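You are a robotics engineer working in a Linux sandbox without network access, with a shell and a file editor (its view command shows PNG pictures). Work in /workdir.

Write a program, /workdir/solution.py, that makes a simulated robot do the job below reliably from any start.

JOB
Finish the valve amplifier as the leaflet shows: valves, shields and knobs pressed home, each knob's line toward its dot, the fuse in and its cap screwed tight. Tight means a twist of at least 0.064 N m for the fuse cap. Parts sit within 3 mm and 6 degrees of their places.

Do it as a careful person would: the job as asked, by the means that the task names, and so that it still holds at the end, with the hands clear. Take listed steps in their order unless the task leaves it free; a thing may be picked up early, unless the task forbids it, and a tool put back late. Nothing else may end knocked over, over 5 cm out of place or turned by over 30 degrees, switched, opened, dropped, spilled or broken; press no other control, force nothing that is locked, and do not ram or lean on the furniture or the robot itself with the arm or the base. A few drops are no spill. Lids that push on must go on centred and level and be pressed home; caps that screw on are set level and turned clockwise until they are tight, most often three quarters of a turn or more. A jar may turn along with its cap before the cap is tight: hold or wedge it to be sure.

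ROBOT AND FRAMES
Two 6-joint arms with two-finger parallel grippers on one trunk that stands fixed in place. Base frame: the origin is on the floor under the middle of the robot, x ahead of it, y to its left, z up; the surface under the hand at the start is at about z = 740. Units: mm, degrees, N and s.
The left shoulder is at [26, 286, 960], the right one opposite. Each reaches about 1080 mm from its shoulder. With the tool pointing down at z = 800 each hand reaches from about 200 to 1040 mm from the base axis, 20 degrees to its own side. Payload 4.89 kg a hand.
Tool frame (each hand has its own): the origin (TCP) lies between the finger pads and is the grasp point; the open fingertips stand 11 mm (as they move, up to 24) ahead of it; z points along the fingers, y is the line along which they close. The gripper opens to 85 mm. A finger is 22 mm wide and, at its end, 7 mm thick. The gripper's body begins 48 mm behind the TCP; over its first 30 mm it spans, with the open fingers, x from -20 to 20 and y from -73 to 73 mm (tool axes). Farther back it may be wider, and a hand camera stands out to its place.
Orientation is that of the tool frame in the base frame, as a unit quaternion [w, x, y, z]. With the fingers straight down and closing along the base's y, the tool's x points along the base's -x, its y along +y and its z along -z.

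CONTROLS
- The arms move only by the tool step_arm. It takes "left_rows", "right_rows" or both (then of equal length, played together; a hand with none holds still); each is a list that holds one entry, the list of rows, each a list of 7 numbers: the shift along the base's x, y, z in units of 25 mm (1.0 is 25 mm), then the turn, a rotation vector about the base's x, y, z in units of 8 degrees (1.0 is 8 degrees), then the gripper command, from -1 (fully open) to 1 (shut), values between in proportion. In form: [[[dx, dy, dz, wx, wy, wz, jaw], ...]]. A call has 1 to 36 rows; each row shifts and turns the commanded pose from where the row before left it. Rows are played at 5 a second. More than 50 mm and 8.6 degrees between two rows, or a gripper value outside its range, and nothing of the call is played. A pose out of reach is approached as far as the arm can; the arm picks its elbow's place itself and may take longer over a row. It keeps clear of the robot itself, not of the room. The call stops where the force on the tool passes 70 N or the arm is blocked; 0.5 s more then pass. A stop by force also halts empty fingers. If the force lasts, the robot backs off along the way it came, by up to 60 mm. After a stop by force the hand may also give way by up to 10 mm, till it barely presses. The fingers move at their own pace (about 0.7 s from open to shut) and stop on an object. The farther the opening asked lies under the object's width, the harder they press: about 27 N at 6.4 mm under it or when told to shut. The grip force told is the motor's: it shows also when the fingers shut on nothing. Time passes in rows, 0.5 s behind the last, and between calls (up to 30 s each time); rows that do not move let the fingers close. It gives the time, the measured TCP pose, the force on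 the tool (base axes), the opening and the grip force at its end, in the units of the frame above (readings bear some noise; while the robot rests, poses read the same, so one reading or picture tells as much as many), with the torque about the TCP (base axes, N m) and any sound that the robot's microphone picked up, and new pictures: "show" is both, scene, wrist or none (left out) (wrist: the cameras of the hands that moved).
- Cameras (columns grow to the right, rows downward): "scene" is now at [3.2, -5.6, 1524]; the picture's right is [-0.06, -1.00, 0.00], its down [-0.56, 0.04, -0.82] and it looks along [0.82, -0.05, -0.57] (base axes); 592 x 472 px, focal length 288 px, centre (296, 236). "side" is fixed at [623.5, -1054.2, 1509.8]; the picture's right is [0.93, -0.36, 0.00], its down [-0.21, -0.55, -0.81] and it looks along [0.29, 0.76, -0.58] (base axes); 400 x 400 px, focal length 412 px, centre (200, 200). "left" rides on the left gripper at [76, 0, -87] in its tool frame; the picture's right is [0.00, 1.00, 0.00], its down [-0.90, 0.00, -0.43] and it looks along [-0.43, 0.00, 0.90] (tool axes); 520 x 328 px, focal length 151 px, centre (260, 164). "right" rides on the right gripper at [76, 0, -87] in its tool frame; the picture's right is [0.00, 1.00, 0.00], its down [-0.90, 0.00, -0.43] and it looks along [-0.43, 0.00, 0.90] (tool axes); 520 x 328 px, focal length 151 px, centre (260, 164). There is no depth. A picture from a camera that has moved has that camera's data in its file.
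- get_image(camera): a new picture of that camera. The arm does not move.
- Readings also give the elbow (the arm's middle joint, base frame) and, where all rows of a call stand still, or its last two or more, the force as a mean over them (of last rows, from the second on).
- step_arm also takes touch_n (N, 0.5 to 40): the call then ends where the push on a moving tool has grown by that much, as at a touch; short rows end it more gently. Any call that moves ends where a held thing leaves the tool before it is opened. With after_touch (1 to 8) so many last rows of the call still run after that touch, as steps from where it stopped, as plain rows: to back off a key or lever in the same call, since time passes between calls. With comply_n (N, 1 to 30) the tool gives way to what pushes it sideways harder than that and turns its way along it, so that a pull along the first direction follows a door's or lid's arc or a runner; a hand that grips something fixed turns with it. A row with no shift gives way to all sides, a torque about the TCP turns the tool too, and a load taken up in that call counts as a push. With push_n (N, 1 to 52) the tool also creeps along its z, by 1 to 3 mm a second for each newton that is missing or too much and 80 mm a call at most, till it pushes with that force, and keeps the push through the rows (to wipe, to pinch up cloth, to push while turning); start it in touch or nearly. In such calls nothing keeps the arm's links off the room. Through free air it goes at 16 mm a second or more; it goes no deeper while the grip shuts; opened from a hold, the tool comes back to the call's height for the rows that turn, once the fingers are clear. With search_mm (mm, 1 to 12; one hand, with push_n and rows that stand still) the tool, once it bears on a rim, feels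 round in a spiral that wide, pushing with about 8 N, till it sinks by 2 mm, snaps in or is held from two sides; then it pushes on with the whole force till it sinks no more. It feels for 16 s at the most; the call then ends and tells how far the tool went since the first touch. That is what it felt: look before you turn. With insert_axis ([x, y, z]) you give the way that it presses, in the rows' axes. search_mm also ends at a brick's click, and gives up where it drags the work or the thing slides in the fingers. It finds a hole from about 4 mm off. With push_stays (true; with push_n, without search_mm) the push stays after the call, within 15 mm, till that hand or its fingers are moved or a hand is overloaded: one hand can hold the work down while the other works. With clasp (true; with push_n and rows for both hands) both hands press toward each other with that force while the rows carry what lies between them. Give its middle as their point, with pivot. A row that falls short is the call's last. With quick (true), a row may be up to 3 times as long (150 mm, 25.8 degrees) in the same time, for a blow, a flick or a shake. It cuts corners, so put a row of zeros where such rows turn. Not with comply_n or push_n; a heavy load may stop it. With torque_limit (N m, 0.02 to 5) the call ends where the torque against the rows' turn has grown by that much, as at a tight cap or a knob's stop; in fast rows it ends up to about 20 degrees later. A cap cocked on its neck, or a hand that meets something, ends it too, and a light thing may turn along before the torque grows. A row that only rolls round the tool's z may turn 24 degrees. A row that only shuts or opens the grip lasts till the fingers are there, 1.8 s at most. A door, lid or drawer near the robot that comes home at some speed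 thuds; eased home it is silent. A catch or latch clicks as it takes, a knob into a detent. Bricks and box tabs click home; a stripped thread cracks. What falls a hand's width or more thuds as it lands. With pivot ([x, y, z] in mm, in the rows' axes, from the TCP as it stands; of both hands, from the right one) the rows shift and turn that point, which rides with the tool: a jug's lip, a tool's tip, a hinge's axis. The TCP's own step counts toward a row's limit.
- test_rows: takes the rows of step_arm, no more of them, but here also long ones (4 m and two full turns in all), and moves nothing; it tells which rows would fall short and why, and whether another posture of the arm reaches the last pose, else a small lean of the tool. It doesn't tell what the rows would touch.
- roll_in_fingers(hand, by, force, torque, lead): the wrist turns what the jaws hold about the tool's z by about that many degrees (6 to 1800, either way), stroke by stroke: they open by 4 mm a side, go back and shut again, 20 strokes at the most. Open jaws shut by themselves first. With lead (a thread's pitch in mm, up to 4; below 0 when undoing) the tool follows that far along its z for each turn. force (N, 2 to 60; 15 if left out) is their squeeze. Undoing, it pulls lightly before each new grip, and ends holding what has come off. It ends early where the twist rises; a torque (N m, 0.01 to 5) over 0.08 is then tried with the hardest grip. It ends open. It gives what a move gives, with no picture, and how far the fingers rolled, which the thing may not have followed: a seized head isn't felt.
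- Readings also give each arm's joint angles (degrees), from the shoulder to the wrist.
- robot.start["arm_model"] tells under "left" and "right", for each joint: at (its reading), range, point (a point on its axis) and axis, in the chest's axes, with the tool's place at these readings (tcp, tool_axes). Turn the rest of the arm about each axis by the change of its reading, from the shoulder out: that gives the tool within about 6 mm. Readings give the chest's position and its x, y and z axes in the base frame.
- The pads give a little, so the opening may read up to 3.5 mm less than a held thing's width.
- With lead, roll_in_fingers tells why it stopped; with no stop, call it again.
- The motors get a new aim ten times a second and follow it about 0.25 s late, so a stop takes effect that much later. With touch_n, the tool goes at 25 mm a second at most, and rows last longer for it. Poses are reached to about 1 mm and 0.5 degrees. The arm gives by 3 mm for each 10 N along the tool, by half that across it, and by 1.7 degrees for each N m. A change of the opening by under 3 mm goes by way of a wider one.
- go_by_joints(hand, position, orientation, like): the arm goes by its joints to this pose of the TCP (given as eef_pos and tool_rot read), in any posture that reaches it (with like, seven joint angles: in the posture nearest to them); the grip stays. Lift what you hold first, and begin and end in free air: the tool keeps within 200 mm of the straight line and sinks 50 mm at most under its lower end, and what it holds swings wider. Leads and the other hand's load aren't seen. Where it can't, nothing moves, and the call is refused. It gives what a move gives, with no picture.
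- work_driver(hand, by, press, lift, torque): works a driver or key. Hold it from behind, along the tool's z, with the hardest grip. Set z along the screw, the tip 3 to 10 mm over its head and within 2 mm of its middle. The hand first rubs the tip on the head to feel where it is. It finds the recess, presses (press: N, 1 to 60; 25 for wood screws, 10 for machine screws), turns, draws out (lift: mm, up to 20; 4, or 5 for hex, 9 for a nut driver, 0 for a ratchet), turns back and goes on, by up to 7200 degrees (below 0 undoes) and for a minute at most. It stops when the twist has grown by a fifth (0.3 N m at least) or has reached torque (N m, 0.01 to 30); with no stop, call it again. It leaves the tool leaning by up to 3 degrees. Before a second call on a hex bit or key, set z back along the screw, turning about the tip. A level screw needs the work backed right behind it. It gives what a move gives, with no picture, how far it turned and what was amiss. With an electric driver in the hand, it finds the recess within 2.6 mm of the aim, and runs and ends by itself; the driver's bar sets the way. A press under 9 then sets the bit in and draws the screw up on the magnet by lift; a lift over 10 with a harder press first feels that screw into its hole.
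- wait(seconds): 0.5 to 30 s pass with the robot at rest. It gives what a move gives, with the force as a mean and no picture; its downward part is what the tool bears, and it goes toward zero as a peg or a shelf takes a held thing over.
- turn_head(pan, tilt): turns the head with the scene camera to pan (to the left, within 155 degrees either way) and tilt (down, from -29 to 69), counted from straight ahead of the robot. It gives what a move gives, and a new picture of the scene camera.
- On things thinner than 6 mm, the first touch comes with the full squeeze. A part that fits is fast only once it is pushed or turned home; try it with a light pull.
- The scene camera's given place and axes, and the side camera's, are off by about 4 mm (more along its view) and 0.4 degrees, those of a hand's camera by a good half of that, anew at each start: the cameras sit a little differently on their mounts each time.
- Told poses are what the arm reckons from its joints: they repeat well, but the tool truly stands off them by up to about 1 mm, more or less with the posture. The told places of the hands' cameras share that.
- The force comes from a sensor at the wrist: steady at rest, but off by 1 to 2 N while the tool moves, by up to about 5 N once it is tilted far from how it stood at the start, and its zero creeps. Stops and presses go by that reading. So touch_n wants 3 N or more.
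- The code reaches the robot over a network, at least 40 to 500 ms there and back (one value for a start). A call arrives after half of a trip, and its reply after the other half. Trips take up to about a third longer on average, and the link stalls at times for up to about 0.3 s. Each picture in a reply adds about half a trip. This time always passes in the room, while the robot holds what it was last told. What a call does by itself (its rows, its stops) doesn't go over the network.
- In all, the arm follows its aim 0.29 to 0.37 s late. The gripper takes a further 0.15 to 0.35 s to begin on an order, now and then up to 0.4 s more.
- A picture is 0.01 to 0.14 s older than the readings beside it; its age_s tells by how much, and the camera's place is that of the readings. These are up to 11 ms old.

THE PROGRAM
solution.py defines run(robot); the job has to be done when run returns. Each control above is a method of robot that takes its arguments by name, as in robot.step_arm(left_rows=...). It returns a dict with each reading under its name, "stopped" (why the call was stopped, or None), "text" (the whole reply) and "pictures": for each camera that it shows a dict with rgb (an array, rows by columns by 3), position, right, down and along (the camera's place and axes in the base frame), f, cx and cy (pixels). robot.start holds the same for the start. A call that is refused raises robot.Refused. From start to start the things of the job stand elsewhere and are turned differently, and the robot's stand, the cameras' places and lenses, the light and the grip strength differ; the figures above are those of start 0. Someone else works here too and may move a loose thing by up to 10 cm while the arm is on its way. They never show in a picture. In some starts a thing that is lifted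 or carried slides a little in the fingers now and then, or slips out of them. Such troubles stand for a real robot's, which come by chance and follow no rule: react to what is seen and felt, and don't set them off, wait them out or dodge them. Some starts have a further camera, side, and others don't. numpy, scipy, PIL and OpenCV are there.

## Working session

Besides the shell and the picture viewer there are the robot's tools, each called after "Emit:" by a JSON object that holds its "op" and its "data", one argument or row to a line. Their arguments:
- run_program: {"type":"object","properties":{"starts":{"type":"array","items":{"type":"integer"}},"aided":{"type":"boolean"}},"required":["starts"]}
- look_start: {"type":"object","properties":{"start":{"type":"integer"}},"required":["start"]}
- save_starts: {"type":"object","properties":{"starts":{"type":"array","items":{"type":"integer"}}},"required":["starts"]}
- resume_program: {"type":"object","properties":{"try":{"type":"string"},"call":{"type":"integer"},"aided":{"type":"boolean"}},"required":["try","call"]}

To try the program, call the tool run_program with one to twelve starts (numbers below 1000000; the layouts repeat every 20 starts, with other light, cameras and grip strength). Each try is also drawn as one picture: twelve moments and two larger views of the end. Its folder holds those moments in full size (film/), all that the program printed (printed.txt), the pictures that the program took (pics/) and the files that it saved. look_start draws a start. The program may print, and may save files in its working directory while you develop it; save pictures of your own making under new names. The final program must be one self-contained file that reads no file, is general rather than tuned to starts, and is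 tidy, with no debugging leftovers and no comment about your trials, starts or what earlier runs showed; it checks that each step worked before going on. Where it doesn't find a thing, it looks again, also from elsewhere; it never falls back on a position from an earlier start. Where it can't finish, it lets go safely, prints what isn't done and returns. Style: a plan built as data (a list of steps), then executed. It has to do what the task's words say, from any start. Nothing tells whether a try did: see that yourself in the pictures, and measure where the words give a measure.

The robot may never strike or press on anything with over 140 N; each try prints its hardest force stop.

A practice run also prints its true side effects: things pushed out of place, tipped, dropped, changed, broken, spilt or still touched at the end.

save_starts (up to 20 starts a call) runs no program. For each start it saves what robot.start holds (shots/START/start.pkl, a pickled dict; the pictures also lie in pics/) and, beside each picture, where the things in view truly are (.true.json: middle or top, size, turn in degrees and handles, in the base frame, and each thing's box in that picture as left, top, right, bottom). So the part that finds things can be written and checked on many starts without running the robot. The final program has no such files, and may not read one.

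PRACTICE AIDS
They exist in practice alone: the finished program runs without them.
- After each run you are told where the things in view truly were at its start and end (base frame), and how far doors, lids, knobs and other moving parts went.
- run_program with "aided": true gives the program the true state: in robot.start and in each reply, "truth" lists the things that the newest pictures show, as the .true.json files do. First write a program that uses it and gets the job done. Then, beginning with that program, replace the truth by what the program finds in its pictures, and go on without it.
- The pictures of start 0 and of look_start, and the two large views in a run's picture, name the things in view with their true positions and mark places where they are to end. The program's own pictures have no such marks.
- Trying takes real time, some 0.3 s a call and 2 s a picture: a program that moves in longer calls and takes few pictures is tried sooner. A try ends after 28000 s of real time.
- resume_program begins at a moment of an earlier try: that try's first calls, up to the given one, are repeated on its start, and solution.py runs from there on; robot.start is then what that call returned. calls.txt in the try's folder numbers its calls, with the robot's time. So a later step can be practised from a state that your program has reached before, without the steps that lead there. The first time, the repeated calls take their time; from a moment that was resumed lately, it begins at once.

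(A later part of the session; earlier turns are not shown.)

```bash
cd /workdir && cat src/10_geometry.py src/20_kit.py src/30_arm.py
```

```text
"""Finishes the valve amplifier: valves, shields, fuse, fuse cap and knobs, in the leaflet's order.

The hand cameras are calibrated on the chassis' printed plate. A small network marks the two ends of
every part in their pictures, and several views give each part's pose. A planner with a model of
the arms and the table picks collision-free grips; parts that lie, or that the fitting hand can't
reach, are first set down on a free spot. Units are mm, degrees, N and s.
"""
import base64
import io
import itertools
import lzma
from dataclasses import dataclass, field, replace
from functools import lru_cache
from typing import Callable, NamedTuple

import cv2
import numpy as np
from scipy.optimize import least_squares
from scipy.spatial.transform import Rotation
from scipy.special import expit

# ---------------------------------------------------------------------------------- geometry

X, Y, Z = np.eye(3)
DOWN = np.diag([-1.0, 1.0, -1.0])
SKY_Z = 1060.0        # nothing on the bench stands this high
norm = np.linalg.norm


class Trouble(Exception):
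    """A step didn't work; the message tells how."""


def unit(v):
    return v / (norm(v, axis=-1, keepdims=True) + 1e-12)


def wrap(degrees):
    return (degrees + 180) % 360 - 180


def turn(vector):
    """The rotation matrix of a rotation vector in degrees."""
    return cv2.Rodrigues(np.radians(np.asarray(vector, float)))[0]


def turn_vector(matrix):
    return Rotation.from_matrix(matrix).as_rotvec(degrees=True)


def angle_between(a, b):
    return np.degrees(np.arctan2(norm(np.cross(a, b)), a @ b))


def swing(a, b):
    """The shortest rotation that takes direction a to direction b."""
    axis = np.cross(a, b)
    return turn((unit(axis) if norm(axis) > 1e-9 else X) * angle_between(a, b))


def heading(v):
    return np.degrees(np.arctan2(v[1], v[0]))


class Pose(NamedTuple):
    p: np.ndarray
    R: np.ndarray

    def __matmul__(self, other):
        return Pose(self.at(other.p), self.R @ other.R)

    def at(self, points):
        return np.asarray(points, float) @ self.R.T + self.p

    def local(self, points):
        return (points - self.p) @ self.R

    def inverse(self):
        return Pose(-self.p @ self.R, self.R.T)

    def shifted(self, by):
        return Pose(self.p + by, self.R)

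    @property
    def axis(self):
        return self.R[:, 2]

    @property
    def yaw(self):
        return heading(self.R[:, 0])


def level(p, yaw=0.0):
    return Pose(np.array(p, float), turn(Z * yaw))


def lying(foot, top):
    """The pose at foot whose z points to top and whose y is level."""
    axis = top - foot
    return Pose(foot, turn(Z * heading(axis)) @ turn(Y * angle_between(axis, Z)))


def box(frame, low, high, rounding=0.0):
    """A solid as a row of numbers: its axes, middle and half sizes, and a radius added round its z."""
    low, high = np.array(low, float), np.array(high, float)
    return np.r_[frame.R.T.ravel(), frame.at((low + high) / 2) @ frame.R, (high - low) / 2, rounding]


def rod(frame, length, radius):
    return box(frame, (0, 0, 0), (0, 0, length), radius)


def gaps(points, solids):
    """The signed distance of each point to each solid."""
    def corner(a, b):
        return np.sqrt(np.maximum(a, 0) ** 2 + np.maximum(b, 0) ** 2) + np.minimum(np.maximum(a, b), 0)

    points, solids = np.asarray(points, np.float32), np.asarray(solids, np.float32).reshape(-1, 16).T
    x, y, z = (abs(points @ solids[3 * k:3 * k + 3] - solids[9 + k]) - solids[12 + k] for k in range(3))
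    return corner(corner(x, y) - solids[15], z)


def balls(a, b, radius):
    """A row of overlapping balls (x, y, z, radius) from a to b."""
    count = int(norm(np.subtract(b, a)) / max(radius * 0.8, 6)) + 2
    return np.c_[np.linspace(a, b, count), np.full(count, radius)]


def carried(pose, shape):
    return np.c_[pose.at(shape[:, :3]), shape[:, 3]]


def clearance(shape, solids):
    """How far a set of balls keeps from the solids."""
    shape = shape[shape[:, 2] - shape[:, 3] < SKY_Z]
    return float((gaps(shape[:, :3], solids) - shape[:, 3:]).min(initial=99.0))


# ----------------------------------------------------------------------------------- the kit


class Kind(NamedTuple):
    """A sort of part: a body of revolution whose axis runs from its foot to its top."""
    name: str
    count: int
    length: float
    radius: float
    width: float          # where the fingers hold it
    tips: tuple           # heights over the foot for the fingertips in a grip from the top
    waists: tuple         # ... and in a grip from the side
    entry: float          # height of the foot over the plate where it first meets its seat
    home: float           # ... and where it is pressed home
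    push: float
    snaps: bool = True
    sunk: float = 0.0     # how deep it stands in the rack

    @property
    def rests(self):
        """The two places along its axis on which it lies, and its radius there."""
        return np.array([0.12, 0.88]) * self.length, np.array([self.radius, self.width / 2])

    @property
    def shape(self):
        """Balls that cover it."""
        r = min(self.radius, self.length / 2)
        rims = np.vstack([ring(0, 0, z, self.radius, 8)[:, :3] for z in (0, self.length)])
        return np.vstack([balls(Z * r, Z * (self.length - r), r), np.c_[rims, np.zeros(len(rims))]])


POWER = Kind("power valve", 2, 100, 16, 30, (62, 72), (40, 56), 11.5, 0, 26)
RECTIFIER = Kind("rectifier valve", 1, 80, 16, 30, (44, 54), (34, 44), 11.5, 0, 26)
SMALL = Kind("small valve", 3, 58.5, 10.5, 21, (28, 35), (22, 28), 18, 0.5, 22, sunk=7)
SHIELD = Kind("valve shield", 3, 63.5, 14.5, 28.5, (30, 42), (22, 32), 58, 3.3, 18)
KNOB = Kind("control knob", 4, 19, 13, 21, (5.5, 8), (3.5,), 14, 2, 18)
CAP = Kind("fuse cap", 1, 25, 11.5, 23, (8, 12), (5,), 31.5, 15, 8, snaps=False)
FUSE = Kind("fuse", 1, 32, 3.2, 6.4, (25,), (7,), 23, -0.5, 8, snaps=False, sunk=13)
KINDS = (POWER, RECTIFIER, SMALL, SHIELD, KNOB, CAP, FUSE)


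class Seat(NamedTuple):
    """A place on the chassis' plate: x to the right and y to the back of its middle."""
    name: str
    kind: Kind
    x: float
    y: float

    def shares(self, other):
        return other is not None and (self.x, self.y) == (other.x, other.y)


OCTAL_SEATS = (Seat("left power valve", POWER, -62, 58), Seat("right power valve", POWER, 0, 58),
               Seat("rectifier", RECTIFIER, 62, 58))
SMALL_SEATS = tuple(Seat(f"valve V{i + 1}", SMALL, -115 + 60 * i, -8) for i in range(3))
SHIELD_SEATS = tuple(Seat(f"shield V{i + 1}", SHIELD, -115 + 60 * i, -8) for i in range(3))
FUSE_SEAT = Seat("fuse", FUSE, 85, -8)
CAP_SEAT = Seat("fuse cap", CAP, 85, -8)
KNOB_SEATS = tuple(Seat(f"{name} knob", KNOB, -120 + 65 * i, -64)
                   for i, name in enumerate(("gain", "bass", "treble", "level")))
SEATS = (*OCTAL_SEATS, *SMALL_SEATS, *SHIELD_SEATS, FUSE_SEAT, CAP_SEAT, *KNOB_SEATS)

TABLE_Z = 740.0
MAT_HEIGHT, RACK_HEIGHT, PLATE_HEIGHT = 9.0, 17.0, 45.0
CAP_PITCH, CAP_TORQUE, CAP_TIGHT_FOOT = 1.5, 0.11, 11.0


def line(a, b, step=8):
    """Points and tangents along a straight edge."""
    a, b = np.array(a, float), np.array(b, float)
    points = np.linspace(a, b, int(norm(b - a) / step) + 2)
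    return np.c_[points, np.tile(unit(b - a), (len(points), 1))]


def ring(x, y, z, radius, count=12):
    """Points and tangents round a level circle."""
    a = np.arange(count) * 2 * np.pi / count
    return np.c_[x + radius * np.cos(a), y + radius * np.sin(a), 0 * a + z, -np.sin(a), np.cos(a), 0 * a]


def outline(*corners, step=12):
    return np.vstack([line(a, b, step) for a, b in zip(corners, corners[1:] + corners[:1])])


def rectangle(x, y):
    return outline((-x, -y, 0), (x, -y, 0), (x, y, 0), (-x, y, 0))


# The dark front panel's border and its four dots; the lighter side is on the left of each edge.
PLATE_EDGES = np.vstack(
    [line((-155, -41, 0), (155, -41, 0)), line((150, -90.7, 0), (-150, -90.7, 0)),
     line((-160.9, -82, 0), (-160.9, -46, 0), 5), line((160.9, -46, 0), (160.9, -82, 0), 5)]
    + [ring(seat.x, -46, 0, 2.5, 8) for seat in KNOB_SEATS])
RACK_EDGES = rectangle(55, 115)
MAT_EDGES = rectangle(400, 165)
LEAFLET_SLOPE = 27.0
LEAFLET_EDGES = outline((-210, 0, 1), (210, 0, 1), (210, 134, 264), (-210, 134, 264))

# How the chassis and the rack look from above: (left, front, right, back) patches, each with its
# lightness and blueness, painted in this order.
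PLATE_LOOK = (((-185, -115, 185, 115), (0.4, 0.5)), ((-165, -95, 165, 95), (0.85, -0.2)),
              ((-161, -91, 161, -41), (0.15, 0)), ((-162, 28, -102, 95), (0.1, 0)),
              ((102, 28, 162, 95), (0.1, 0)),
              *(((seat.x - 16, 42, seat.x + 16, 74), (0.2, 0)) for seat in OCTAL_SEATS))
RACK_LOOK = (((-75, -135, 75, 135), (0.4, 0.5)), ((-55, -115, 55, 115), (0.65, -0.6)))


@dataclass(eq=False)
class Part:
    kind: Kind
    pose: Pose            # origin at the foot, z toward the top; a knob's line points along y
    seat: Seat = None
    failures: int = 0
    missed: tuple = ()    # the tool's orientations in grips that failed
    trust: float = 1.0    # how well the pictures showed it, from 0 to 1

    @property
    def ends(self):
        return self.pose.at([0 * Z, Z * self.kind.length])

    @property
    def middle(self):
        return self.ends.mean(0)

    @property
    def tilt(self):
        return angle_between(self.pose.axis, Z)

    @property
    def upright(self):
        return self.tilt < 0.5

    @property
    def summit(self):
        """The height of its highest point."""
        return self.ends[:, 2].max() + self.kind.radius * np.sin(np.radians(self.tilt))

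    @property
    def solid(self):
        return rod(self.pose, self.kind.length, self.kind.radius)


@dataclass
class Bench:
    """Where things are. Each frame has its origin in the middle of the thing's top face; the
    leaflet's is in the middle of its foot."""
    chassis: Pose
    mat: Pose
    leaflet: Pose
    rack: Pose
    parts: list = field(default_factory=list)

    def slabs(self):
        """Table, mat, rack and chassis, each as its frame and half its length and width."""
        return ((self.mat.shifted(-Z * MAT_HEIGHT), 2000, 2000), (self.mat, 400, 165), (self.rack, 55, 115),
                (self.chassis, 165, 95))

    def floors(self):
        """The surfaces that parts rest on; fingers may come close to these."""
        return np.array([box(frame, (-x, -y, -300), (x, y, 0)) for frame, x, y in self.slabs()])

    def floor_z(self, point):
        return max(frame.p[2] for frame, *half in self.slabs() if (abs(frame.local(point)[:2]) <= half).all())

    def on_table(self, point):
        x, y, z = self.mat.local(point)
        return abs(x) < 600 and -430 < y < 370 and point[2] > self.floor_z(point)

    def rest_z(self, kind, point):
        """The height of the foot of a part that stands at a point."""
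        floor = self.floor_z(point)
        return floor - kind.sunk * (floor == self.rack.p[2])

    def obstacles(self, without=None, seat=None):
        """All that the arm must keep well off, but for one part and one seat's own fittings. The
        room on both sides of the table counts as furnished."""
        sheet = self.leaflet @ Pose(np.zeros(3), turn(-X * LEAFLET_SLOPE))
        solids = [box(frame, (-x, -y, -300), (x, y, -4)) for frame, x, y in self.slabs()[2:]]
        solids += [box(sheet, (-211, -4, 0), (211, 8, 300)),
                   box(self.leaflet, (-211, 0, 0), (211, 195, 4)),
                   box(self.leaflet, (-211, 60, 0), (211, 195, 120)),
                   box(self.chassis, (-162, 27, 0), (-101, 89, 57)),
                   box(self.chassis, (101, 27, 0), (162, 89, 57)),
                   box(self.mat, (735, -1000, -700), (1500, 1000, 235)),
                   box(self.mat, (-1500, -1000, -700), (-735, 1000, 235))]
        fittings = ((OCTAL_SEATS, 11.5, 18), (SMALL_SEATS, 18, 14), ((FUSE_SEAT,), 23, 9), (KNOB_SEATS, 14, 5))
        solids += [rod(self.chassis @ level((s.x, s.y, 0)), height, radius)
                   for seats, height, radius in fittings for s in seats if not s.shares(seat)]
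        return np.array(solids + [part.solid for part in self.parts
                                  if part is not without and not (part.seat and part.seat.shares(seat))])

    def seat_pose(self, seat):
        return self.chassis @ level((seat.x, seat.y, seat.kind.home))

    def place_chassis(self, pose):
        """Notes where the chassis is, with all that has been fitted to it."""
        for part in self.parts:
            if part.seat:
                part.pose = pose @ self.chassis.inverse() @ part.pose
        self.chassis = pose

    def loose(self, kind=None):
        return [part for part in self.parts if part.seat is None and kind in (None, part.kind)]

    def fitted(self, seat):
        return next((part for part in self.parts if part.seat == seat), None)


# ---------------------------------------------------------------------------------- the arms

FULL_OPENING = 85.0
TOUCH_N = 4.0


def fingertip(opening):
    """How far the fingertips stand ahead of the TCP."""
    return np.sqrt(57.15 ** 2 - (opening / 2 - 5) ** 2) - 32


@lru_cache(None)
def hand_shape(opening):
    """Balls that cover the gripper, its camera and its flange, in the tool frame."""
    half, tip = opening / 2, fingertip(opening)
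    shape = [balls((0, -12, -67), (0, 12, -67), 20), balls((0, -26, -90), (0, 26, -90), 19),
             balls((0, 0, -132), (0, 0, -250), 44), balls((-42, -6, -97), (-42, 6, -97), 19),
             balls((81, -12, -99), (81, 12, -99), 20), balls((40, 0, -120), (70, 0, -106), 12)]
    for side in (-1, 1):
        shape += [[(x, side * (half + out), tip - back, 0)] for x in (-11, -4, 4, 11)
                  for out, back in ((0, 0), (7.5, 0), (12, 7), (13, 17), (13, 27), (0, 12), (0, 24))]
        for x in (-9, 9):
            shape.append(balls((x, side * (half + 7), tip - 45), (x, side * 13, -77), 10))
            shape.append(balls((x / 2, side * (half + 22), tip - 49), (x / 2, side * (56 + opening / 11), -78), 10))
    return np.vstack(shape)


def between(a, b, mm=45.0, degrees=8.3, twist=None):
    """Poses from a (left out) to b in even steps. The tool swings the short way and rolls by twist."""
    lean = turn_vector(swing(a.axis, b.axis))
    if twist is None:
        twist = roll_between(a, b)
    count = int(max(norm(b.p - a.p) / mm, np.hypot(norm(lean), twist) * 1.02 / degrees)) + 1
    return [Pose(a.p + t * (b.p - a.p), turn(lean * t) @ a.R @ turn(Z * twist * t))
            for t in np.arange(1, count + 1) / count]


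def roll_between(a, b):
    return heading((swing(a.axis, b.axis) @ a.R).T @ b.R[:, 0])


class Load(NamedTuple):
    """A held part and the tool's pose in its frame."""
    part: Part
    grip: Pose

    @property
    def shape(self):
        return carried(self.grip.inverse(), self.part.kind.shape)


class Arm:
    """One arm: its commanded pose, its kinematics and its camera's mounting error."""

    def __init__(self, robot, name):
        self.robot, self.name, self.side = robot, name, 1 if name == "left" else -1
        self.reply = robot.start
        self.pose = self.measured()
        self.opening = FULL_OPENING
        self.mount = np.zeros(6)
        self.load = None
        model = robot.start["arm_model"][name]
        points, axis = np.array(model["point"]), np.array(model["axis"][1])
        flat = points - np.outer(points @ axis, axis)
        self.base = points[0] + robot.start["chest position"]
        self.upper, self.fore, self.knuckle = norm(np.diff(flat[[1, 3, 4, 6]], axis=0), axis=1)
        self.offset = (points[6] - points[0]) @ axis
        self.hand = norm(points[6] - model["tcp"]) + 100
        self.knuckle = np.sqrt(self.knuckle ** 2 - 100 ** 2)

    def reading(self, what):
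        return self.reply[f"{self.name}_{what}"]

    def measured(self):
        w, x, y, z = self.reading("tool_rot")
        return Pose(np.array(self.reading("eef_pos")), Rotation.from_quat([x, y, z, w]).as_matrix())

    def posture(self, pose):
        """The last joint's angle, the reach left to spare and the links' points; None if out of reach."""
        wrist = pose.p - self.hand * pose.axis
        span = np.hypot(*(wrist - self.base)[:2])
        if span < 300:
            return None
        bearing = np.radians(heading(wrist - self.base)) - np.arcsin(self.offset / span)
        across = np.array([-np.sin(bearing), np.cos(bearing), 0])
        out = unit(np.cross(pose.axis, across))
        roll = heading(-out @ pose.R)
        corner = wrist - self.knuckle * out
        end = corner - self.offset * across
        reach = norm(end - self.base)
        spare = self.upper + self.fore - 8 - reach
        if spare < 0 or abs(roll) > 171 or abs(pose.axis @ across) > 0.9:
            return None
        along = (end - self.base) / reach
        ahead = (reach ** 2 + self.upper ** 2 - self.fore ** 2) / (2 * reach)
        elbow = self.base + ahead * along + np.sqrt(self.upper ** 2 - ahead ** 2) * np.cross(along, across)
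        return roll, spare, (wrist, corner, end, elbow)

    def shape(self, pose, opening):
        """Balls that cover the whole arm at a pose; None if it is out of reach."""
        posture = self.posture(pose)
        if posture is None:
            return None
        wrist, corner, end, elbow = posture[2]
        aside = corner - end
        return np.vstack([carried(pose, hand_shape(round(opening))), balls(wrist, corner + 0.2 * (corner - wrist), 52),
                          balls(corner, end - 0.15 * aside, 52), balls(end, elbow, 50),
                          balls(elbow, elbow + aside, 58), balls(elbow + aside, self.base + aside, 54)])

    def rows(self, poses):
        jaw = float(np.clip(1 - 2 * self.opening / FULL_OPENING, -1, 1))
        return [[*((b.p - a.p) / 25).tolist(), *(turn_vector(b.R @ a.R.T) / 8).tolist(), jaw]
                for a, b in zip([self.pose] + poses, poses)]

    def play(self, poses, show="none", **options):
        """Moves through the poses, one a row. Returns why the call was stopped, or None."""
        for first in range(0, len(poses), 36):
            some, last = poses[first:first + 36], first + 36 >= len(poses)
            self.reply = self.robot.step_arm(**{f"{self.name}_rows": [self.rows(some)]},
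                                             show=show if last else "none", **options)
            self.pose = self.measured() if self.reply["stopped"] or "push_n" in options else some[-1]
            if self.reply["stopped"]:
                return self.reply["stopped"]
        return None

    def view(self):
        return View(self.reply["pictures"][self.name], self)

    def move(self, poses, look=False):
        """A move through free air, with a picture at its end if asked."""
        stopped = self.play(poses + poses[-1:], show="wrist" if look else "none")
        self.check_load()
        miss = norm(self.measured().p - self.pose.p)
        if miss > 2.5:
            self.pose = self.measured()
        if stopped or miss > 10:
            raise Trouble(f"the {self.name} arm didn't get through ({stopped or 'it fell short'})")
        return self.view() if look else None

    def rise_to(self, z, look=False):
        return self.move(between(self.pose, self.pose.shifted(Z * max(z - self.pose.p[2], 0)), 22), look)

    def lower_to(self, goal, slow=6.0):
        """Goes down to a pose, the last mm slowly, and stops at a touch. Returns the height left."""
        near = goal.shifted(Z * np.clip(self.pose.p[2] - goal.p[2], 0, slow))
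        poses = between(self.pose, near, 4) + between(near, goal, 1.5) + [goal]
        if self.play(poses, touch_n=TOUCH_N) is None:
            return 0.0
        return self.pose.p[2] - goal.p[2]

    def set_opening(self, opening):
        """Sets the fingers and waits till they rest. Returns the opening that they reached."""
        self.opening = opening
        for _ in range(4):
            before = self.reading("opening")
            self.play([self.pose] * 2)
            if abs(self.reading("opening") - opening) < 1.5 or (
                    abs(self.reading("opening") - before) < 0.3 and self.reading("finger_force") > 5):
                break
        return self.reading("opening")

    def holds(self, kind):
        return kind.width - 3.6 < self.reading("opening") < 2 * kind.radius + 2

    def check_load(self):
        if self.load and self.reading("opening") < self.load.part.kind.width / 2:
            raise Trouble(f"the {self.load.part.kind.name} slipped out of the fingers")

    def heard(self, sound):
        return any(line.startswith("heard") and sound in line for line in self.reply["text"].splitlines())
```

```bash
cd /workdir && cat src/40_view.py src/45_network.py src/48_parts.py
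```

```text
# ------------------------------------------------------------------ pictures and rigid things

SLANT = 1.3           # the flattest line of sight that is used, as a tangent from the vertical


def open_to(eye, points, solids):
    """Whether no solid stands between an eye and each point."""
    steps = eye + np.linspace(0.15, 0.97, 40)[:, None, None] * (points - eye)
    return gaps(steps, solids).min((0, 2), initial=1) > 0


class View:
    """One picture of a hand camera."""

    def __init__(self, picture, arm):
        self.arm, self.rgb = arm, picture["rgb"].astype(np.float32)
        u, _, vt = np.linalg.svd(np.array([picture["right"], picture["down"], picture["along"]]).T)
        self.told = Pose(np.array(picture["position"], float), u @ vt)
        self.focal, self.centre = picture["f"], np.array([picture["cx"], picture["cy"]]) - 0.5
        self.smooth = cv2.GaussianBlur(self.rgb, (0, 0), 0.6)
        hand = hand_shape(round(arm.reading("opening")))
        self.hand = carried(arm.measured(), hand[hand[:, 0] < 35])
        self.marks = None

    @property
    def camera(self):
        return self.told @ Pose(self.arm.mount[:3], turn(self.arm.mount[3:]))

    def project(self, points):
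        local = self.camera.local(points)
        return local[..., :2] / np.maximum(local[..., 2:], 1) * self.focal + self.centre

    def shows(self, pixels, past_tips=0):
        """Whether pixels lie in the picture, at most so many rows past the fingertips."""
        u, v = pixels[..., 0] - self.centre[0], pixels[..., 1]
        return (abs(u) < self.centre[0] - 4) & (v > 4) & (v < 174 + past_tips + 0.5 * np.maximum(abs(u) - 70, 0))

    def sees(self, point, solids):
        """Whether the detector has a clear look at a point."""
        eye = self.camera.p
        sight = point - eye
        if norm(sight[:2]) > -0.95 * SLANT * sight[2] or not self.shows(self.project(point), 50):
            return False
        steps = eye + np.linspace(0.1, 0.97, 60)[:, None, None] * sight
        return bool(open_to(eye, point[None], solids)[0]
                    and (norm(steps - self.hand[:, :3], axis=2) - self.hand[:, 3]).min() > 3)

    def sample(self, pixels, image=None):
        return cv2.remap(self.rgb if image is None else image, pixels.astype(np.float32), None,
                         cv2.INTER_CUBIC, borderValue=(128, 128, 128))

    def find_edges(self, edges, reach, signed=False):
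        """Looks across each model edge for the picture's edge: its pixels, normals and which were found."""
        pixels = self.project(edges[:, :3])
        normals = unit(self.project(edges[:, :3] + 0.1 * edges[:, 3:]) - pixels) @ [[0, 1], [-1, 0]]
        offsets = np.arange(-reach - 0.5, reach + 0.51, 0.25)
        profile = self.sample(pixels[:, None] + normals[:, None] * offsets[:, None], self.smooth)
        step, offsets = profile[:, :-4] - profile[:, 4:], offsets[2:-2]
        slope = np.maximum(step.sum(2) / 3 ** 0.5, 0) if signed else norm(step, axis=2)
        best = (slope * np.exp(-0.5 * (offsets / reach) ** 2)).argmax(1)
        peak = slope[np.arange(len(best)), best]
        weight = np.maximum(slope - 0.7 * peak[:, None], 0) * (abs(offsets - offsets[best, None]) < 1.3)
        shift = weight @ offsets / (weight.sum(1) + 1e-9)
        found = (peak > 10) & (abs(offsets[best]) < reach - 0.2) & self.shows(pixels)
        return pixels + normals * shift[:, None], normals, found


def ground_grid(low, high, step, z):
    xs, ys = (np.arange(a, b, step) for a, b in zip(low, high))
    return np.dstack([*np.meshgrid(xs, ys), np.full((len(ys), len(xs)), z)])


def match_look(views, look, z, yaws, low=(250, -800), high=(1150, 800), step=4.0):
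    """Finds a flat pattern at height z in the views' mosaic. Returns its pose and the match's score."""
    grid = ground_grid(low, high, step, z)
    total, weights = np.zeros((*grid.shape[:2], 2)), np.full(grid.shape[:2], 1e-12)
    for view in views:
        pixels = view.project(grid)
        rgb = view.sample(pixels, view.smooth)
        light = np.maximum(rgb.mean(2), 0)
        weight = view.shows(pixels) * unit(view.camera.p - grid)[..., 2] ** 6
        total += weight[..., None] * np.dstack([light / 255, (rgb[..., 2] - rgb[..., 0]) / (light + 30)])
        weights += weight
    mosaic = (total / weights[..., None]).astype(np.float32)
    half = np.ceil(np.hypot(*look[0][0][:2]) / step) * step
    cells = ground_grid((-half, -half), (half + 1, half + 1), step, 0)
    best = (None, -1.0)
    for yaw in yaws:
        x, y, _ = np.moveaxis(cells @ turn(Z * yaw), 2, 0)
        pattern = np.full((*x.shape, 2), np.nan, np.float32)
        for (left, front, right, back), colour in look:
            pattern[(x >= left) & (x <= right) & (y >= front) & (y <= back)] = colour
        mask = (~np.isnan(pattern)).astype(np.float32)
        score = np.nan_to_num(cv2.matchTemplate(mosaic, np.nan_to_num(pattern), cv2.TM_CCOEFF_NORMED, mask=mask),
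                              posinf=0, neginf=0)
        score[score > 1] = 0
        row, column = np.unravel_index(score.argmax(), score.shape)
        if score[row, column] > best[1]:
            best = (level(grid[row, column] + (half, half, 0), yaw), score[row, column])
    return best


def fit_edges(views, edges, pose, reaches=(4, 2.5, 1.5), mount_of=None, solids=()):
    """Refines a level pose, and an arm's camera mount if given, so that the model's edges meet the
    pictures'. Returns the pose and the share of the edges in view that fit."""
    spreads = np.array([30, 30, 3 if mount_of else 0.01, 10] + [2.5, 2.5, 3.5, 0.25, 0.25, 0.25] * bool(mount_of))
    state, share = np.r_[np.zeros(4), mount_of.mount if mount_of else []], 0.0
    unhidden = [open_to(view.camera.p, pose.at(edges[:, :3]), solids) for view in views]

    def placed(state):
        if mount_of:
            mount_of.mount = state[4:]
        return level(pose.p + state[:3], pose.yaw + state[3])

    for reach in reaches:
        now = placed(state)
        found = [view.find_edges(np.c_[now.at(edges[:, :3]), edges[:, 3:] @ now.R.T], reach, edges is PLATE_EDGES)
                 for view in views]

        def misses(state):
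            points = placed(state).at(edges[:, :3])
            return np.concatenate([((view.project(points) - pixels) * normals).sum(1)[seen & free]
                                   for view, (pixels, normals, seen), free in zip(views, found, unhidden)]
                                  + [0.3 * state / spreads])

        result = least_squares(misses, state, loss="cauchy", f_scale=reach / 5, x_scale=spreads, max_nfev=15)
        state = result.x
        in_view = sum(view.shows(view.project(now.at(edges[free, :3]))).sum() for view, free in zip(views, unhidden))
        share = ((abs(result.fun[:-len(state)]) < 0.6).sum() + 5) / (in_view + 12)
    return placed(state), share


# ------------------------------------------------------------------------- the part detector

PIXEL = 1.15          # mm per pixel of the detector's picture
LAYERS = {"a1": (9, 14, 24), "a2": (9, 24, 24), "b1": (9, 24, 32), "b2": (9, 32, 32), "c1": (9, 32, 40),
          "c2": (9, 40, 40), "c3": (9, 40, 40), "u1": (1, 40, 128), "d": (9, 32, 32), "u2": (1, 32, 96),
          "e": (9, 24, 24), "out": (1, 24, 14)}


@lru_cache(None)
def weights():
    """Each layer's kernel and bias, unpacked from WEIGHTS."""
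    data, layers = io.BytesIO(lzma.decompress(base64.b85decode("".join(WEIGHTS.split())))), {}
    for name, shape in LAYERS.items():
        scale, bias = np.frombuffer(data.read(4 * shape[2]), np.float16).astype(np.float32).reshape(2, -1)
        layers[name] = np.frombuffer(data.read(int(np.prod(shape))), np.int8).reshape(shape) * scale, bias
    return layers


def layer(name, x, spacing=1):
    """A linear 1 x 1 convolution, or a rectified 3 x 3 one with its taps that far apart."""
    kernel, bias = weights()[name]
    if len(kernel) == 1:
        return x @ kernel[0] + bias
    rows, columns = x.shape[:2]
    x = np.pad(x, ((spacing, spacing), (spacing, spacing), (0, 0)))
    total = np.tile(bias, (rows, columns, 1))
    for tap, (i, j) in zip(kernel, itertools.product((0, spacing, 2 * spacing), repeat=2)):
        total += x[i:i + rows, j:j + columns] @ tap
    return np.maximum(total, 0)


def end_maps(rgb, slopes):
    """How likely a part's end is at each place of a picture seen from above, at half its resolution:
    rows by columns by kind by (foot, top). slopes gives the line of sight at each place."""
    def blocks(x):
        return x.reshape(len(x) // 2, 2, -1, 2, x.shape[2]).swapaxes(1, 2)

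    def spread(x):
        return x.reshape(*x.shape[:2], 2, 2, -1).swapaxes(1, 2).reshape(2 * len(x), 2 * x.shape[1], -1)

    x = blocks((np.clip(rgb / 255, 0, 1) - 0.45) * 3)
    a = layer("a2", layer("a1", np.dstack([x.reshape(*x.shape[:2], -1), slopes]).astype(np.float32)))
    b = layer("b2", layer("b1", blocks(a).max((2, 3))))
    c = layer("c1", blocks(b).max((2, 3)))
    c = c + layer("c2", c, 2)
    c = c + layer("c3", c, 4)
    b = layer("d", b + spread(layer("u1", c)))
    a = layer("e", a + spread(layer("u2", b)))
    return expit(layer("out", a)).reshape(*a.shape[:2], len(KINDS), 2)


class Marks(NamedTuple):
    """Lines of sight to ends of parts, with the view each is from and how well it suits each kind."""
    view: np.ndarray
    end: np.ndarray
    origin: np.ndarray
    ray: np.ndarray
    scores: np.ndarray

    def where(self, chosen):
        return Marks(*(column[chosen] for column in self))

    def offsets(self, ends):
        """The vector from each line to its own end of a part, given as (foot, top)."""
        v = ends[..., self.end, :] - self.origin
        return v - (v * self.ray).sum(-1, keepdims=True) * self.ray

    def support(self, kind, ends, spread=2.5):
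        """How much each mark speaks for a part with these ends."""
        return self.scores[:, KINDS.index(kind)] * np.exp(-0.5 * (self.offsets(ends) ** 2).sum(-1) / spread ** 2)


def detect(view, z):
    """The marks in a view, which is first redrawn as seen from above on the plane at height z."""
    eye = view.camera.p
    reach = SLANT * (eye[2] - z)
    cells = ground_grid(eye[:2] - reach, eye[:2] + reach, 8, z)
    cells = cells[view.shows(view.project(cells), 60)]
    low = cells[:, :2].min(0) - 12
    size = np.ceil((cells[:, :2].max(0) + 12 - low) / (8 * PIXEL)) * 8 * PIXEL
    grid = ground_grid(low, low + size - PIXEL / 2, PIXEL, z)
    sights = grid[::2, ::2] + (PIXEL / 2, PIXEL / 2, 0) - eye
    maps = end_maps(view.sample(view.project(grid)), sights[..., :2] / (eye[2] - z))
    found = []
    for end in (0, 1):
        total = maps[..., end].sum(2)
        peaks = (total > 0.12) & (total == cv2.dilate(total, np.ones((5, 5))))
        for i, j in np.argwhere(peaks[2:-2, 2:-2]):
            near = np.s_[i:i + 5, j:j + 5]
            weight = np.maximum(total[near] - 0.3 * total[i + 2, j + 2], 0)
            found.append((end, *unit(np.tensordot(weight, sights[near])), *maps[i + 2, j + 2, :, end]))
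    found = np.reshape(found, (-1, 4 + len(KINDS)))
    end, scores = found[:, 0].astype(int), found[:, 4:]
    scores[end == 1, :2] = scores[end == 1, :2].sum(1, keepdims=True)      # both octal valves have the same top
    return Marks(np.full(len(end), id(view)), end, np.tile(eye, (len(end), 1)), found[:, 1:4], scores)


# ------------------------------------------------------------------- parts from several views


def crossings(marks):
    """The points where lines of sight from different views meet."""
    i, j = np.nonzero(marks.view[:, None] < marks.view)
    normal = np.cross(marks.ray[i], marks.ray[j])
    sine, apart = norm(normal, axis=1), marks.origin[j] - marks.origin[i]
    along = (np.cross(apart, marks.ray[j]) * normal).sum(1) / (sine ** 2 + 1e-9)
    points = marks.origin[i] + along[:, None] * marks.ray[i]
    points = points[(sine > 0.15) & (abs((apart * unit(normal)).sum(1)) < 4) & (abs(points[:, 2] - TABLE_Z - 80) < 95)]
    return points[np.unique(points // 3, axis=0, return_index=True)[1]]


def guesses(bench, kind, marks):
    """Pairs (foot, top) where parts of a kind might be: known, standing, lying or leaning."""
    def at_height(marks, z):
        return marks.origin + marks.ray * ((z - marks.origin[:, 2]) / marks.ray[:, 2])[:, None]

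    def pairs(feet, tops):
        fitting = abs(norm(feet[:, None] - tops, axis=2) - kind.length) < 3 + 0.08 * kind.length
        return [(feet[i], tops[j]) for i, j in np.argwhere(fitting)]

    marks = marks.where(marks.scores[:, KINDS.index(kind)] > 0.12)
    feet, tops = marks.where(marks.end == 0), marks.where(marks.end == 1)
    found = [part.ends for part in bench.loose(kind)] + pairs(crossings(feet), crossings(tops))
    for floor in (frame.p[2] for frame, _, _ in bench.slabs()):
        for foot in {floor, floor - kind.sunk * (floor == bench.rack.p[2])}:
            found += [(top - Z * kind.length, top) for top in at_height(tops, foot + kind.length)
                      if bench.floor_z(top) == floor]
        found += [ends for ends in pairs(at_height(feet, floor + kind.radius), at_height(tops, floor + kind.width / 2))
                  if floor in map(bench.floor_z, ends)]
    return np.reshape(found, (-1, 2, 3))


def rest_gaps(bench, kind, ends):
    """How high a part's two resting places are over their floors."""
    along, radii = kind.rests
    axis = unit(ends[1] - ends[0])
    points = ends.mean(0) + np.outer(along - kind.length / 2, axis)
    return points[:, 2] - radii * norm(axis[:2]) - [bench.floor_z(point) for point in points]


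def plausibility(bench, kind, ends):
    """Parts mostly stand or lie on a floor, seldom lean, and don't float."""
    slope = abs(unit(ends[1] - ends[0])[2])
    lowest = rest_gaps(bench, kind, ends).min() - slope * kind.rests[0][0]
    return 1.0 if slope > 0.999 else (0.9 if slope < 0.3 else 0.7) * (1 if -kind.sunk - 6 < lowest < 9 else 0.5)


def fit_part(bench, kind, ends, marks):
    """The part that best meets the marks near two ends. One that stands is put upright on its floor."""
    def weighted(ends):
        support = marks.support(kind, ends, 3.5)
        near = marks.where(support > 0.02)
        return near, support[support > 0.02, None] * (200 / norm(near.origin - ends.mean(0), axis=1)[:, None]) ** 1.5

    def free(state, resting):
        now = state.reshape(2, 3)
        return np.r_[(near.offsets(now) * weight).ravel(), 2 * (norm(now[1] - now[0]) - kind.length),
                     0.05 * (now - ends).ravel(), 1.2 * rest_gaps(bench, kind, now)[resting] if any(resting) else []]

    def standing(xy):
        return np.r_[xy, floor] + [0 * Z, Z * kind.length]

    resting = [False, False]
    for _ in range(3):
        near, weight = weighted(ends)
        ends = least_squares(free, ends.ravel(), loss="soft_l1", f_scale=0.7, args=(resting,)).x.reshape(2, 3)
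        axis = unit(ends[1] - ends[0])
        resting = (rest_gaps(bench, kind, ends) < 4) & (abs(axis[2]) < 0.4)
    floor = min(bench.rest_z(kind, ends[0]), bench.floor_z(ends[0]), key=lambda z: abs(ends[1, 2] - kind.length - z))
    if angle_between(axis, Z) < 5 + 220 / kind.length and abs(ends[1, 2] - kind.length - floor) < 5:
        xy = least_squares(lambda xy: (near.offsets(standing(xy)) * weight * (1 + near.end[:, None])).ravel(),
                           ends[1, :2], loss="soft_l1", f_scale=0.7).x
        return Part(kind, level(standing(xy)[0]))
    return Part(kind, lying(*(ends.mean(0) + np.outer((-0.5, 0.5), axis * kind.length))))


def screens(bench, part):
    """The solids that may hide a part."""
    solids = bench.obstacles(part, part.seat)[1:]
    return solids[gaps(part.middle, solids) > 0]


def sightings(bench, part, views):
    """How many times an end of a part should show in the views."""
    solids, probes = screens(bench, part), part.pose.at([Z * min(12, part.kind.length / 2), Z * part.kind.length])
    return sum(view.sees(probe, solids) for view in views for probe in probes)


def all_marks(views):
    return Marks(*map(np.concatenate, zip(*(view.marks for view in views))))


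def evidence(part, views):
    return all_marks(views).support(part.kind, part.ends).sum()


def find_parts(bench, views):
    """The loose parts that the views show, the best supported first."""
    marks, fitted = all_marks(views), [part for part in bench.parts if part.seat]
    unused = np.ones(len(marks.end))
    for part in fitted:
        unused[norm(marks.offsets(part.ends), axis=1) < 5] = 0
    options = [(kind, ends) for kind in KINDS for ends in guesses(bench, kind, marks)]
    support = np.reshape([marks.support(kind, ends) * plausibility(bench, kind, ends) for kind, ends in options],
                         (len(options), len(unused)))
    parts = []
    while options and (totals := support @ unused).max() > 0.6:
        best = totals.argmax()
        part = fit_part(bench, *options[best], marks.where(unused > 0))
        support[[kind is part.kind and norm(ends - options[best][1]) < 5 for kind, ends in options]] = 0
        seen = marks.support(part.kind, part.ends) @ unused
        part.trust = min(seen / max(sightings(bench, part, views), 3), 1)
        if (part.trust > 0.2 and bench.on_table(part.middle)
                and gaps(part.middle, [other.solid for other in parts + fitted]).min(initial=9) > 2):
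            parts.append(part)
            unused[norm(marks.offsets(part.ends), axis=1) < 6] = 0
    return parts


def line_yaw(bench, knob, views):
    """The yaw of an upright knob, from the dark line on its top."""
    yaws, sideways, outward = np.arange(0, 360.0), np.arange(-1.6, 1.7, 0.2), np.linspace(-3, 3, 9)
    along = np.c_[-np.sin(np.radians(yaws)), np.cos(np.radians(yaws)), 0 * yaws][:, None, None]
    points = knob.ends[1] + along * (5.2 + outward[:, None]) + np.cross(along, Z) * sideways[:, None, None]
    total, solids = np.zeros(len(yaws)), screens(bench, knob)
    for view in (view for view in views if view.sees(knob.ends[1], solids)):
        light = view.sample(view.project(points.reshape(len(yaws), -1, 3)), view.smooth).mean(2)
        dark = np.maximum(1 - light / np.percentile(light, 70), 0).reshape(points.shape[:3]).mean(2)
        total += (dark * np.exp(-0.5 * (sideways / 3.5) ** 2)).max(1) * (150 / norm(view.camera.p - knob.middle)) ** 2
    weight = np.maximum(total - 0.9 * total.max(), 0) * (abs(wrap(yaws - total.argmax())) < 30)
    return total.argmax() + weight @ wrap(yaws - total.argmax()) / (weight.sum() + 1e-9)


def update_parts(bench, views, target=None):
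    """Brings the list of loose parts up to date: all of them, or those around one part."""
    def inside(part):
        return centre is None or norm((part.middle - centre)[:2]) < 150

    centre, known, confirmed = target and target.middle, bench.loose(), []
    for part in filter(inside, find_parts(bench, views)):
        if part.kind is KNOB and part.upright:
            part.pose = level(part.pose.p, line_yaw(bench, part, views))
        old = next((old for old in known if old.kind is part.kind and norm(old.middle - part.middle) < 20), None)
        if old:
            known.remove(old)
            if target in (None, old) or evidence(old, views) < 0.5 * evidence(part, views):
                old.pose, old.trust = part.pose, part.trust
        confirmed.append(old or part)
    unseen = [part for part in known if part is not target
              and not (inside(part) and evidence(part, views) < 0.1 * (sightings(bench, part, views) - 2.5))
              and gaps(part.middle, [other.solid for other in confirmed]).min(initial=9) > 2]
    parts = [part for part in bench.parts if part.seat] + sorted(confirmed + unseen, key=lambda part: -part.trust)
    bench.parts = [part for i, part in enumerate(parts) if part.seat or part.trust > 0.4
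                   or sum(other.kind is part.kind for other in parts[:i]) < part.kind.count]
```

```bash
cd /workdir && cat src/50_travel.py src/60_grips.py
```

```text
# ------------------------------------------------------------------------------ path planning

CAMERA = np.array([76.0, 0.0, -87.0])
CROSSING_Z = 868.0    # over the tallest part that may stand on the mat


def path_room(bench, arm, start, poses):
    """The least clearance of the arm and its load along a path; negative if it can't be followed."""
    poses = [pose for a, b in zip([start] + poses, poses) for pose in between(a, b, 20, 9)]
    postures = [arm.posture(pose) for pose in poses]
    if None in postures or max(abs(np.diff([0] + [p[0] - postures[0][0] for p in postures]))) > 60:
        return -99.0
    opening = max(arm.opening, arm.load.part.kind.width) if arm.load else arm.opening
    shape = [arm.shape(pose, opening) for pose in poses]
    if arm.load:
        shape += [carried(pose, arm.load.shape) for pose in poses]
    return clearance(np.vstack(shape), np.vstack([bench.floors(), bench.obstacles(arm.load and arm.load.part)]))


def pulled_in(arm, pose):
    """The pose, moved toward the shoulder if it is out of reach."""
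    inward = unit((arm.base - pose.p) * (1, 1, 0))
    return next((near for near in (pose.shifted(inward * by) for by in range(0, 250, 10)) if arm.posture(near)), pose)


def route(bench, arm, goal):
    """Poses, one a row, that take the arm up, across and down to the goal clear of everything."""
    start = arm.pose
    ends = min(path_room(bench, arm, pose, [pose]) for pose in (start, goal))
    twist = roll_between(start, goal)
    rolls = [arm.posture(pose) for pose in (start, goal)]
    if None not in rolls:
        twist += 360 * round((rolls[0][0] - rolls[1][0] - twist) / 360)
    shape = np.vstack([hand_shape(round(arm.opening))] + ([arm.load.shape] if arm.load else []))
    lowest = [max(pose.p[2], (CROSSING_Z - (shape[:, :3] @ pose.R[2] - shape[:, 3]).min())
                  * (norm((goal.p - start.p)[:2]) > 50)) for pose in (start, goal)]
    bows = [0 * Z, -60 * bench.leaflet.R[:, 1], 70 * Z, 110 * unit((arm.base - goal.p) * (1, 1, 0)) + 40 * Z]
    best = (-99.0, None)
    for rise, bow in itertools.product((None, 0, 30, 65, 110, 170, 240), bows):
        up, over = (pulled_in(arm, pose.shifted(Z * ((z if rise is None else max(lowest) + rise) - pose.p[2])))
                    for pose, z in zip((start, goal), lowest))
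        across = between(up, over, min(32, norm(over.p - up.p) / 9 + 1) if bow.any() else 45, twist=twist)
        across = [pulled_in(arm, pose.shifted(bow * np.sin(np.pi * (i + 1) / len(across))))
                  for i, pose in enumerate(across)]
        poses = ((between(start, up) + [up] if up.p[2] > start.p[2] + 1 else []) + across
                 + ([over] + between(over, goal, 35) if over.p[2] > goal.p[2] + 1 else []))
        poses[-1] = goal
        poses = [pose for a, b in zip([start] + poses, poses) for pose in between(a, b, 49, 8.55)]
        gap = path_room(bench, arm, start, poses)
        if gap >= min(18, ends - 1) and gap > -99:
            return poses
        best = max(best, (gap, poses), key=lambda option: option[0])
    if best[0] < min(4, ends - 3) or best[1] is None:
        raise Trouble(f"no clear way for the {arm.name} arm")
    return best[1]


def camera_pose(place, yaw=0.0, lean=np.zeros(3)):
    """The tool pose that puts the hand's camera at a place."""
    R = turn(lean) @ turn(Z * yaw) @ DOWN
    return Pose(place - R @ CAMERA, R)


def in_sight(pose, points, solids):
    """Whether the hand's camera, at a tool pose, would have a clear look at the points."""
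    x, y, z = (pose.local(points) - CAMERA).T
    eye = pose.at(CAMERA)
    return bool(((x < 0.3 * z) & (-x < 0.52 * z) & (abs(y) < z)).all()
                and (norm((points - eye)[:, :2], axis=1) < eye[2] - points[:, 2]).all() and open_to(eye, points, solids).all())


def viewpoint(bench, arm, place, part=None, yaws=range(-135, 136, 45), leans=(0 * Y, -18 * Y, -35 * Y)):
    """A free tool pose with the camera near a place and the part, if any, in sight; None if there is none."""
    def awkwardness(option):
        *shift, yaw, lean = option
        return norm(shift) + norm(lean) + 0.1 * abs(yaw) + 0.1 * abs(wrap(yaw - arm.pose.yaw - 180))

    steps = range(-120, 121, 30)
    if part:
        solids, ends = screens(bench, part), part.ends[int(part.upright):]
    for *shift, yaw, lean in sorted(itertools.product(steps, steps, (0, 30, 70, 130), yaws, leans), key=awkwardness):
        pose = camera_pose(place + shift, yaw, lean)
        if arm.posture(pose) and (not part or in_sight(pose, ends, solids)) and path_room(bench, arm, pose, [pose]) > 16:
            return pose
    return None


# ------------------------------------------------------------------------------ choosing grips

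SPINS = range(0, 360, 15)


class Move(NamedTuple):
    """One carry: the tool's pose in the part's frame, and where the part goes."""
    cost: float
    arm: Arm
    part: Part
    grip: Pose
    goal: Pose
    seat: Seat = None


def spun(degrees):
    return level((0, 0, 0), degrees)


def hold(kind, pitch, tip, bite):
    """The tool's pose in a part's frame, leaning by pitch from its axis. The fingers come down to
    height tip and, from the side, reach past the axis by bite."""
    sine, cosine = abs(np.sin(np.radians(pitch))), np.cos(np.radians(pitch))
    depth = min(12, (kind.length - tip) / 2) if abs(pitch) <= 30 else (bite - 11 * abs(cosine)) / sine
    R = turn(Y * pitch) @ DOWN
    return Pose(Z * (tip + 11 * sine + depth * cosine) + R[:, 2] * (depth - fingertip(kind.width)), R)


def holds(kind, pitches, anywhere=False):
    """Firm holds at these pitches, with the camera on either side, and how awkward each is. Those
    near an end, or with the fingertips alone, are for tight places."""
    found, bite = [], max(kind.width / 2 - 3, 1.5)
    for pitch in sorted({sign * pitch for pitch in pitches for sign in (1, -1)}):
        tips = kind.tips if abs(pitch) <= 30 else kind.waists
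        tips += tuple(share * kind.length for share in (0.3, 0.66, 0.2, 0.12) if anywhere)
        for (rank, tip), shallow in itertools.product(enumerate(tips), range(1 + (anywhere and bite > 8))):
            grip = hold(kind, pitch, tip, 5 if shallow else bite)
            x, _, z = grip.local(np.outer(np.arange(kind.length), Z)).T
            if ((abs(x) < 11) & (z < fingertip(kind.width))).sum() >= min(7, kind.width // 2):
                found.append((grip, abs(pitch) / 12 + 0.4 * rank + 8 * shallow))
    return found


def hover_over(part, pose):
    """The tool pose straight over a grip at which the fingers are clear of the part."""
    tips = pose.at(Z * fingertip(part.kind.width))[2] - 11 * abs(pose.R[2, 0])
    return pose.shifted(Z * max(part.summit + 18 - tips, 25))


class Scene:
    """The bench without one part, for trying grips on that part where it is or where it might go."""

    def __init__(self, bench, part, seat=None):
        self.kind, self.floors, self.obstacles = part.kind, bench.floors(), bench.obstacles(part, seat)

    def stance(self, arm, where, grip):
        """How awkward it is to come straight down to a grip on the part at a pose (inf if it can't be
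        done), and how far the fingers open for it."""
        pose, part = where @ grip, Part(self.kind, where)
        hover = hover_over(part, pose)
        if pose.axis[2] > -0.45 or pose.p[1] * arm.side < -300:
            return np.inf, None
        postures = [arm.posture(pose), arm.posture(hover)]
        if None in postures or min(posture[1] for posture in postures) < 4:
            return np.inf, None
        roll, spare = postures[1][:2]
        cost = (roll / 110) ** 2 + (roll / 150) ** 8 + 20 / (spare + 10) + max(-pose.p[1] * arm.side, 0) / 250
        for slack, extra in ((12, 0), (7, 4), (4, 9)):
            opening = round(2 * self.kind.radius + slack)
            shape = arm.shape(pose, opening)
            gap = clearance(shape, self.obstacles)
            if gap > 2.5 and min(clearance(shape, self.floors), clearance(shape, part.solid) + 1) > 1.5:
                rises = np.linspace(0, hover.p[2] - pose.p[2], 5)[1:]
                gap = min(gap, clearance(np.vstack([shape + (0, 0, rise, 0) for rise in rises]), self.obstacles))
                if gap > 2.5:
                    return cost + extra + 24 / min(gap, 20), opening
        return np.inf, None

    def costs(self, arm, where, grip):
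        """The cost for each workable spin of a grip round the part's axis. On a part that doesn't
        stand on an end the fingers close about level."""
        extras = dict.fromkeys(SPINS, 0) if abs(where.axis[2]) > 0.97 else {
            side + lean: abs(lean) / 4 for side in (0, 180) for lean in (0, -8, 8, -16, 16, -21, 21)}
        costs = {spin: extra + self.stance(arm, where @ spun(spin), grip)[0] for spin, extra in extras.items()}
        return {spin: cost for spin, cost in costs.items() if cost < np.inf}


def cheapest(moves):
    return min(filter(None, moves), key=lambda move: move.cost, default=None)


def doubt(part, grip):
    """The extra cost of a part that was seen poorly or has been missed, the more so with a like grip."""
    angles = np.array([norm(turn_vector(R.T @ part.pose.R @ grip.R)) for R in part.missed])
    return 4 * (1 - part.trust) + 2 * part.failures + 10 * np.exp(-(angles / 25) ** 2).sum()


def transfer(bench, arms, part, goals, grips, seat=None):
    """The best single carry of a part to the first workable one of some poses; None if there is none."""
    here, there, moves = Scene(bench, part), Scene(bench, part, seat), []
    picks = [(arm, grip, awkward, costs) for arm in arms for grip, awkward in grips
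             if (costs := here.costs(arm, part.pose, grip))]
    for goal in goals if picks else ():
        for arm, grip, awkward, costs in picks:
            places = there.costs(arm, goal, grip)
            pairs = ([(spin, spin) for spin in costs if spin in places] if seat and seat.kind is KNOB
                     else itertools.product(costs, places))
            doubts = {spin: doubt(part, spun(spin) @ grip) for spin in costs}
            moves += [Move(awkward + costs[pick] + doubts[pick] + places[place], arm, part,
                           spun(pick) @ grip, goal @ spun(place - pick), seat) for pick, place in pairs]
        if moves:
            return cheapest(moves)
    return None


def seating(bench, arms, part, seat):
    """The best carry of an upright part to its seat, with the tool as little tilted as will do."""
    best = None
    for pitch in (0, 15, 30)[:{CAP: 1, FUSE: 2}.get(part.kind, 3) * part.upright]:
        best = cheapest([best, transfer(bench, arms, part, [bench.seat_pose(seat)], holds(part.kind, [pitch]), seat)])
        if best and best.cost < 11:
            break
    return best


def free_spots(bench, part, count=6):
    """Flat, open places on the mat or just in front of it, the handiest first."""
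    solids, spots = bench.obstacles(part), []
    for point in bench.mat.at(ground_grid((-370, -250), (371, 100), 30, 0).reshape(-1, 3)):
        floors = {bench.floor_z(point + offset) for offset in ring(0, 0, 0, 35, 8)[:, :3]}
        point[2] = max(floors)
        room = gaps(point + Z * 5, solids).min()
        if len(floors) == 1 and room > 45:
            spots.append((norm(point[:2] - (600, part.middle[1] / 3)) - 3 * min(room, 110), point))
    chosen = []
    for _, point in sorted(spots, key=lambda spot: spot[0]):
        if len(chosen) < count and all(norm(point - other) > 70 for other in chosen):
            chosen.append(point)
    return chosen


def laid(kind, spot, direction):
    """The pose of a part that lies on a spot."""
    along, radii = kind.rests
    axis = turn(Z * direction) @ unit(np.array([along[1] - along[0], 0, radii[1] - radii[0]]))
    middle = spot + Z * radii.mean()
    return lying(middle - axis * kind.length / 2, middle + axis * kind.length / 2)


def standing_up(bench, arms, part, spots):
    """The best carry that stands a part on a free spot."""
    for pitches in ([0, 15, 30], [45, 60]) if part.tilt < 50 else ([45, 52, 60],):
        if move := transfer(bench, arms, part, [level(spot) for spot in spots], holds(part.kind, pitches)):
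            return move
    return None


def laying_down(bench, arms, part, spots):
    """The best carry that lays a part on a free spot, in a direction from which it can be stood up."""
    def handy(pose):
        rest = replace(bench, parts=[other for other in bench.parts if other is not part])
        return standing_up(rest, arms, Part(part.kind, pose), spots[:2])

    poses = (laid(part.kind, spot, direction) for spot in spots[:3] for direction in (0, 180, 90, -90))
    return transfer(bench, arms, part, filter(handy, poses), holds(part.kind, (45, 60, 75, 90, 105, 120, 130), anywhere=True))


def to_free_spot(bench, arms, part):
    spots = free_spots(bench, part)
    return standing_up(bench, arms, part, spots) or laying_down(bench, arms, part, spots)


def unblocking(bench, arms, part, seat):
    """A carry of the nearest loose part that keeps the hand from another part, or from its seat."""
    others = sorted((other for other in bench.loose() if other is not part),
                    key=lambda other: gaps([part.middle, bench.seat_pose(seat).p], other.solid).min())
    for count, other in enumerate(others[:6], 1):
        cleared = replace(bench, parts=[p for p in bench.parts if p not in others[:count]])
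        if seating(cleared, arms, part, seat) or (not part.upright and to_free_spot(cleared, arms, part)):
            return to_free_spot(bench, arms, other)
    return None


def next_move(bench, arms, seat):
    """The next carry toward filling a seat: straight there, else to a free spot, else of a part in the way."""
    parts = sorted(bench.loose(seat.kind), key=lambda part: part.failures - part.trust)
    if not parts:
        raise Trouble(f"no {seat.kind.name} was found")
    strays = [part for part in bench.loose() if gaps(bench.seat_pose(seat).at(Z * 20), part.solid)[0] < 25]
    move = None if strays else cheapest(seating(bench, arms, part, seat) for part in parts)
    move = move or cheapest(to_free_spot(bench, arms, part) for part in strays or parts)
    for part in parts:
        move = move or unblocking(bench, arms, part, seat)
    if move is None:
        raise Trouble(f"no {seat.kind.name} can be gripped")
    return move


def rescue(bench, arms):
    """A carry that takes a part away from where the fitted ones would hem it in; None if there is no such part."""
    for part in bench.loose():
        before = SEATS[:max(i for i, seat in enumerate(SEATS) if seat.kind is part.kind)]
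        later = replace(bench, parts=[part] + [Part(seat.kind, bench.seat_pose(seat), seat) for seat in before])
        if norm(part.middle - bench.chassis.p) < 280:
            then = to_free_spot(later, arms, part)
            now = to_free_spot(replace(bench, parts=[part]), arms, part)
            if now and (then is None or then.cost > now.cost + 4) and (move := to_free_spot(bench, arms, part)):
                return move
    return None


def top_grip(bench, arms, part, twists=(0,)):
    """The best arm and grip for turning a fitted part through these twists."""
    scene = Scene(bench, part, part.seat)
    move = cheapest(Move(awkward + doubt(part, spun(spin) @ grip)
                         + max(scene.stance(arm, part.pose @ spun(spin + twist), grip)[0] for twist in twists),
                         arm, part, spun(spin) @ grip, part.pose)
                    for arm in arms for grip, awkward in holds(part.kind, [0]) for spin in SPINS)
    if move.cost == np.inf:
        raise Trouble(f"there is no room to grip the {part.seat.name}")
    return move
```

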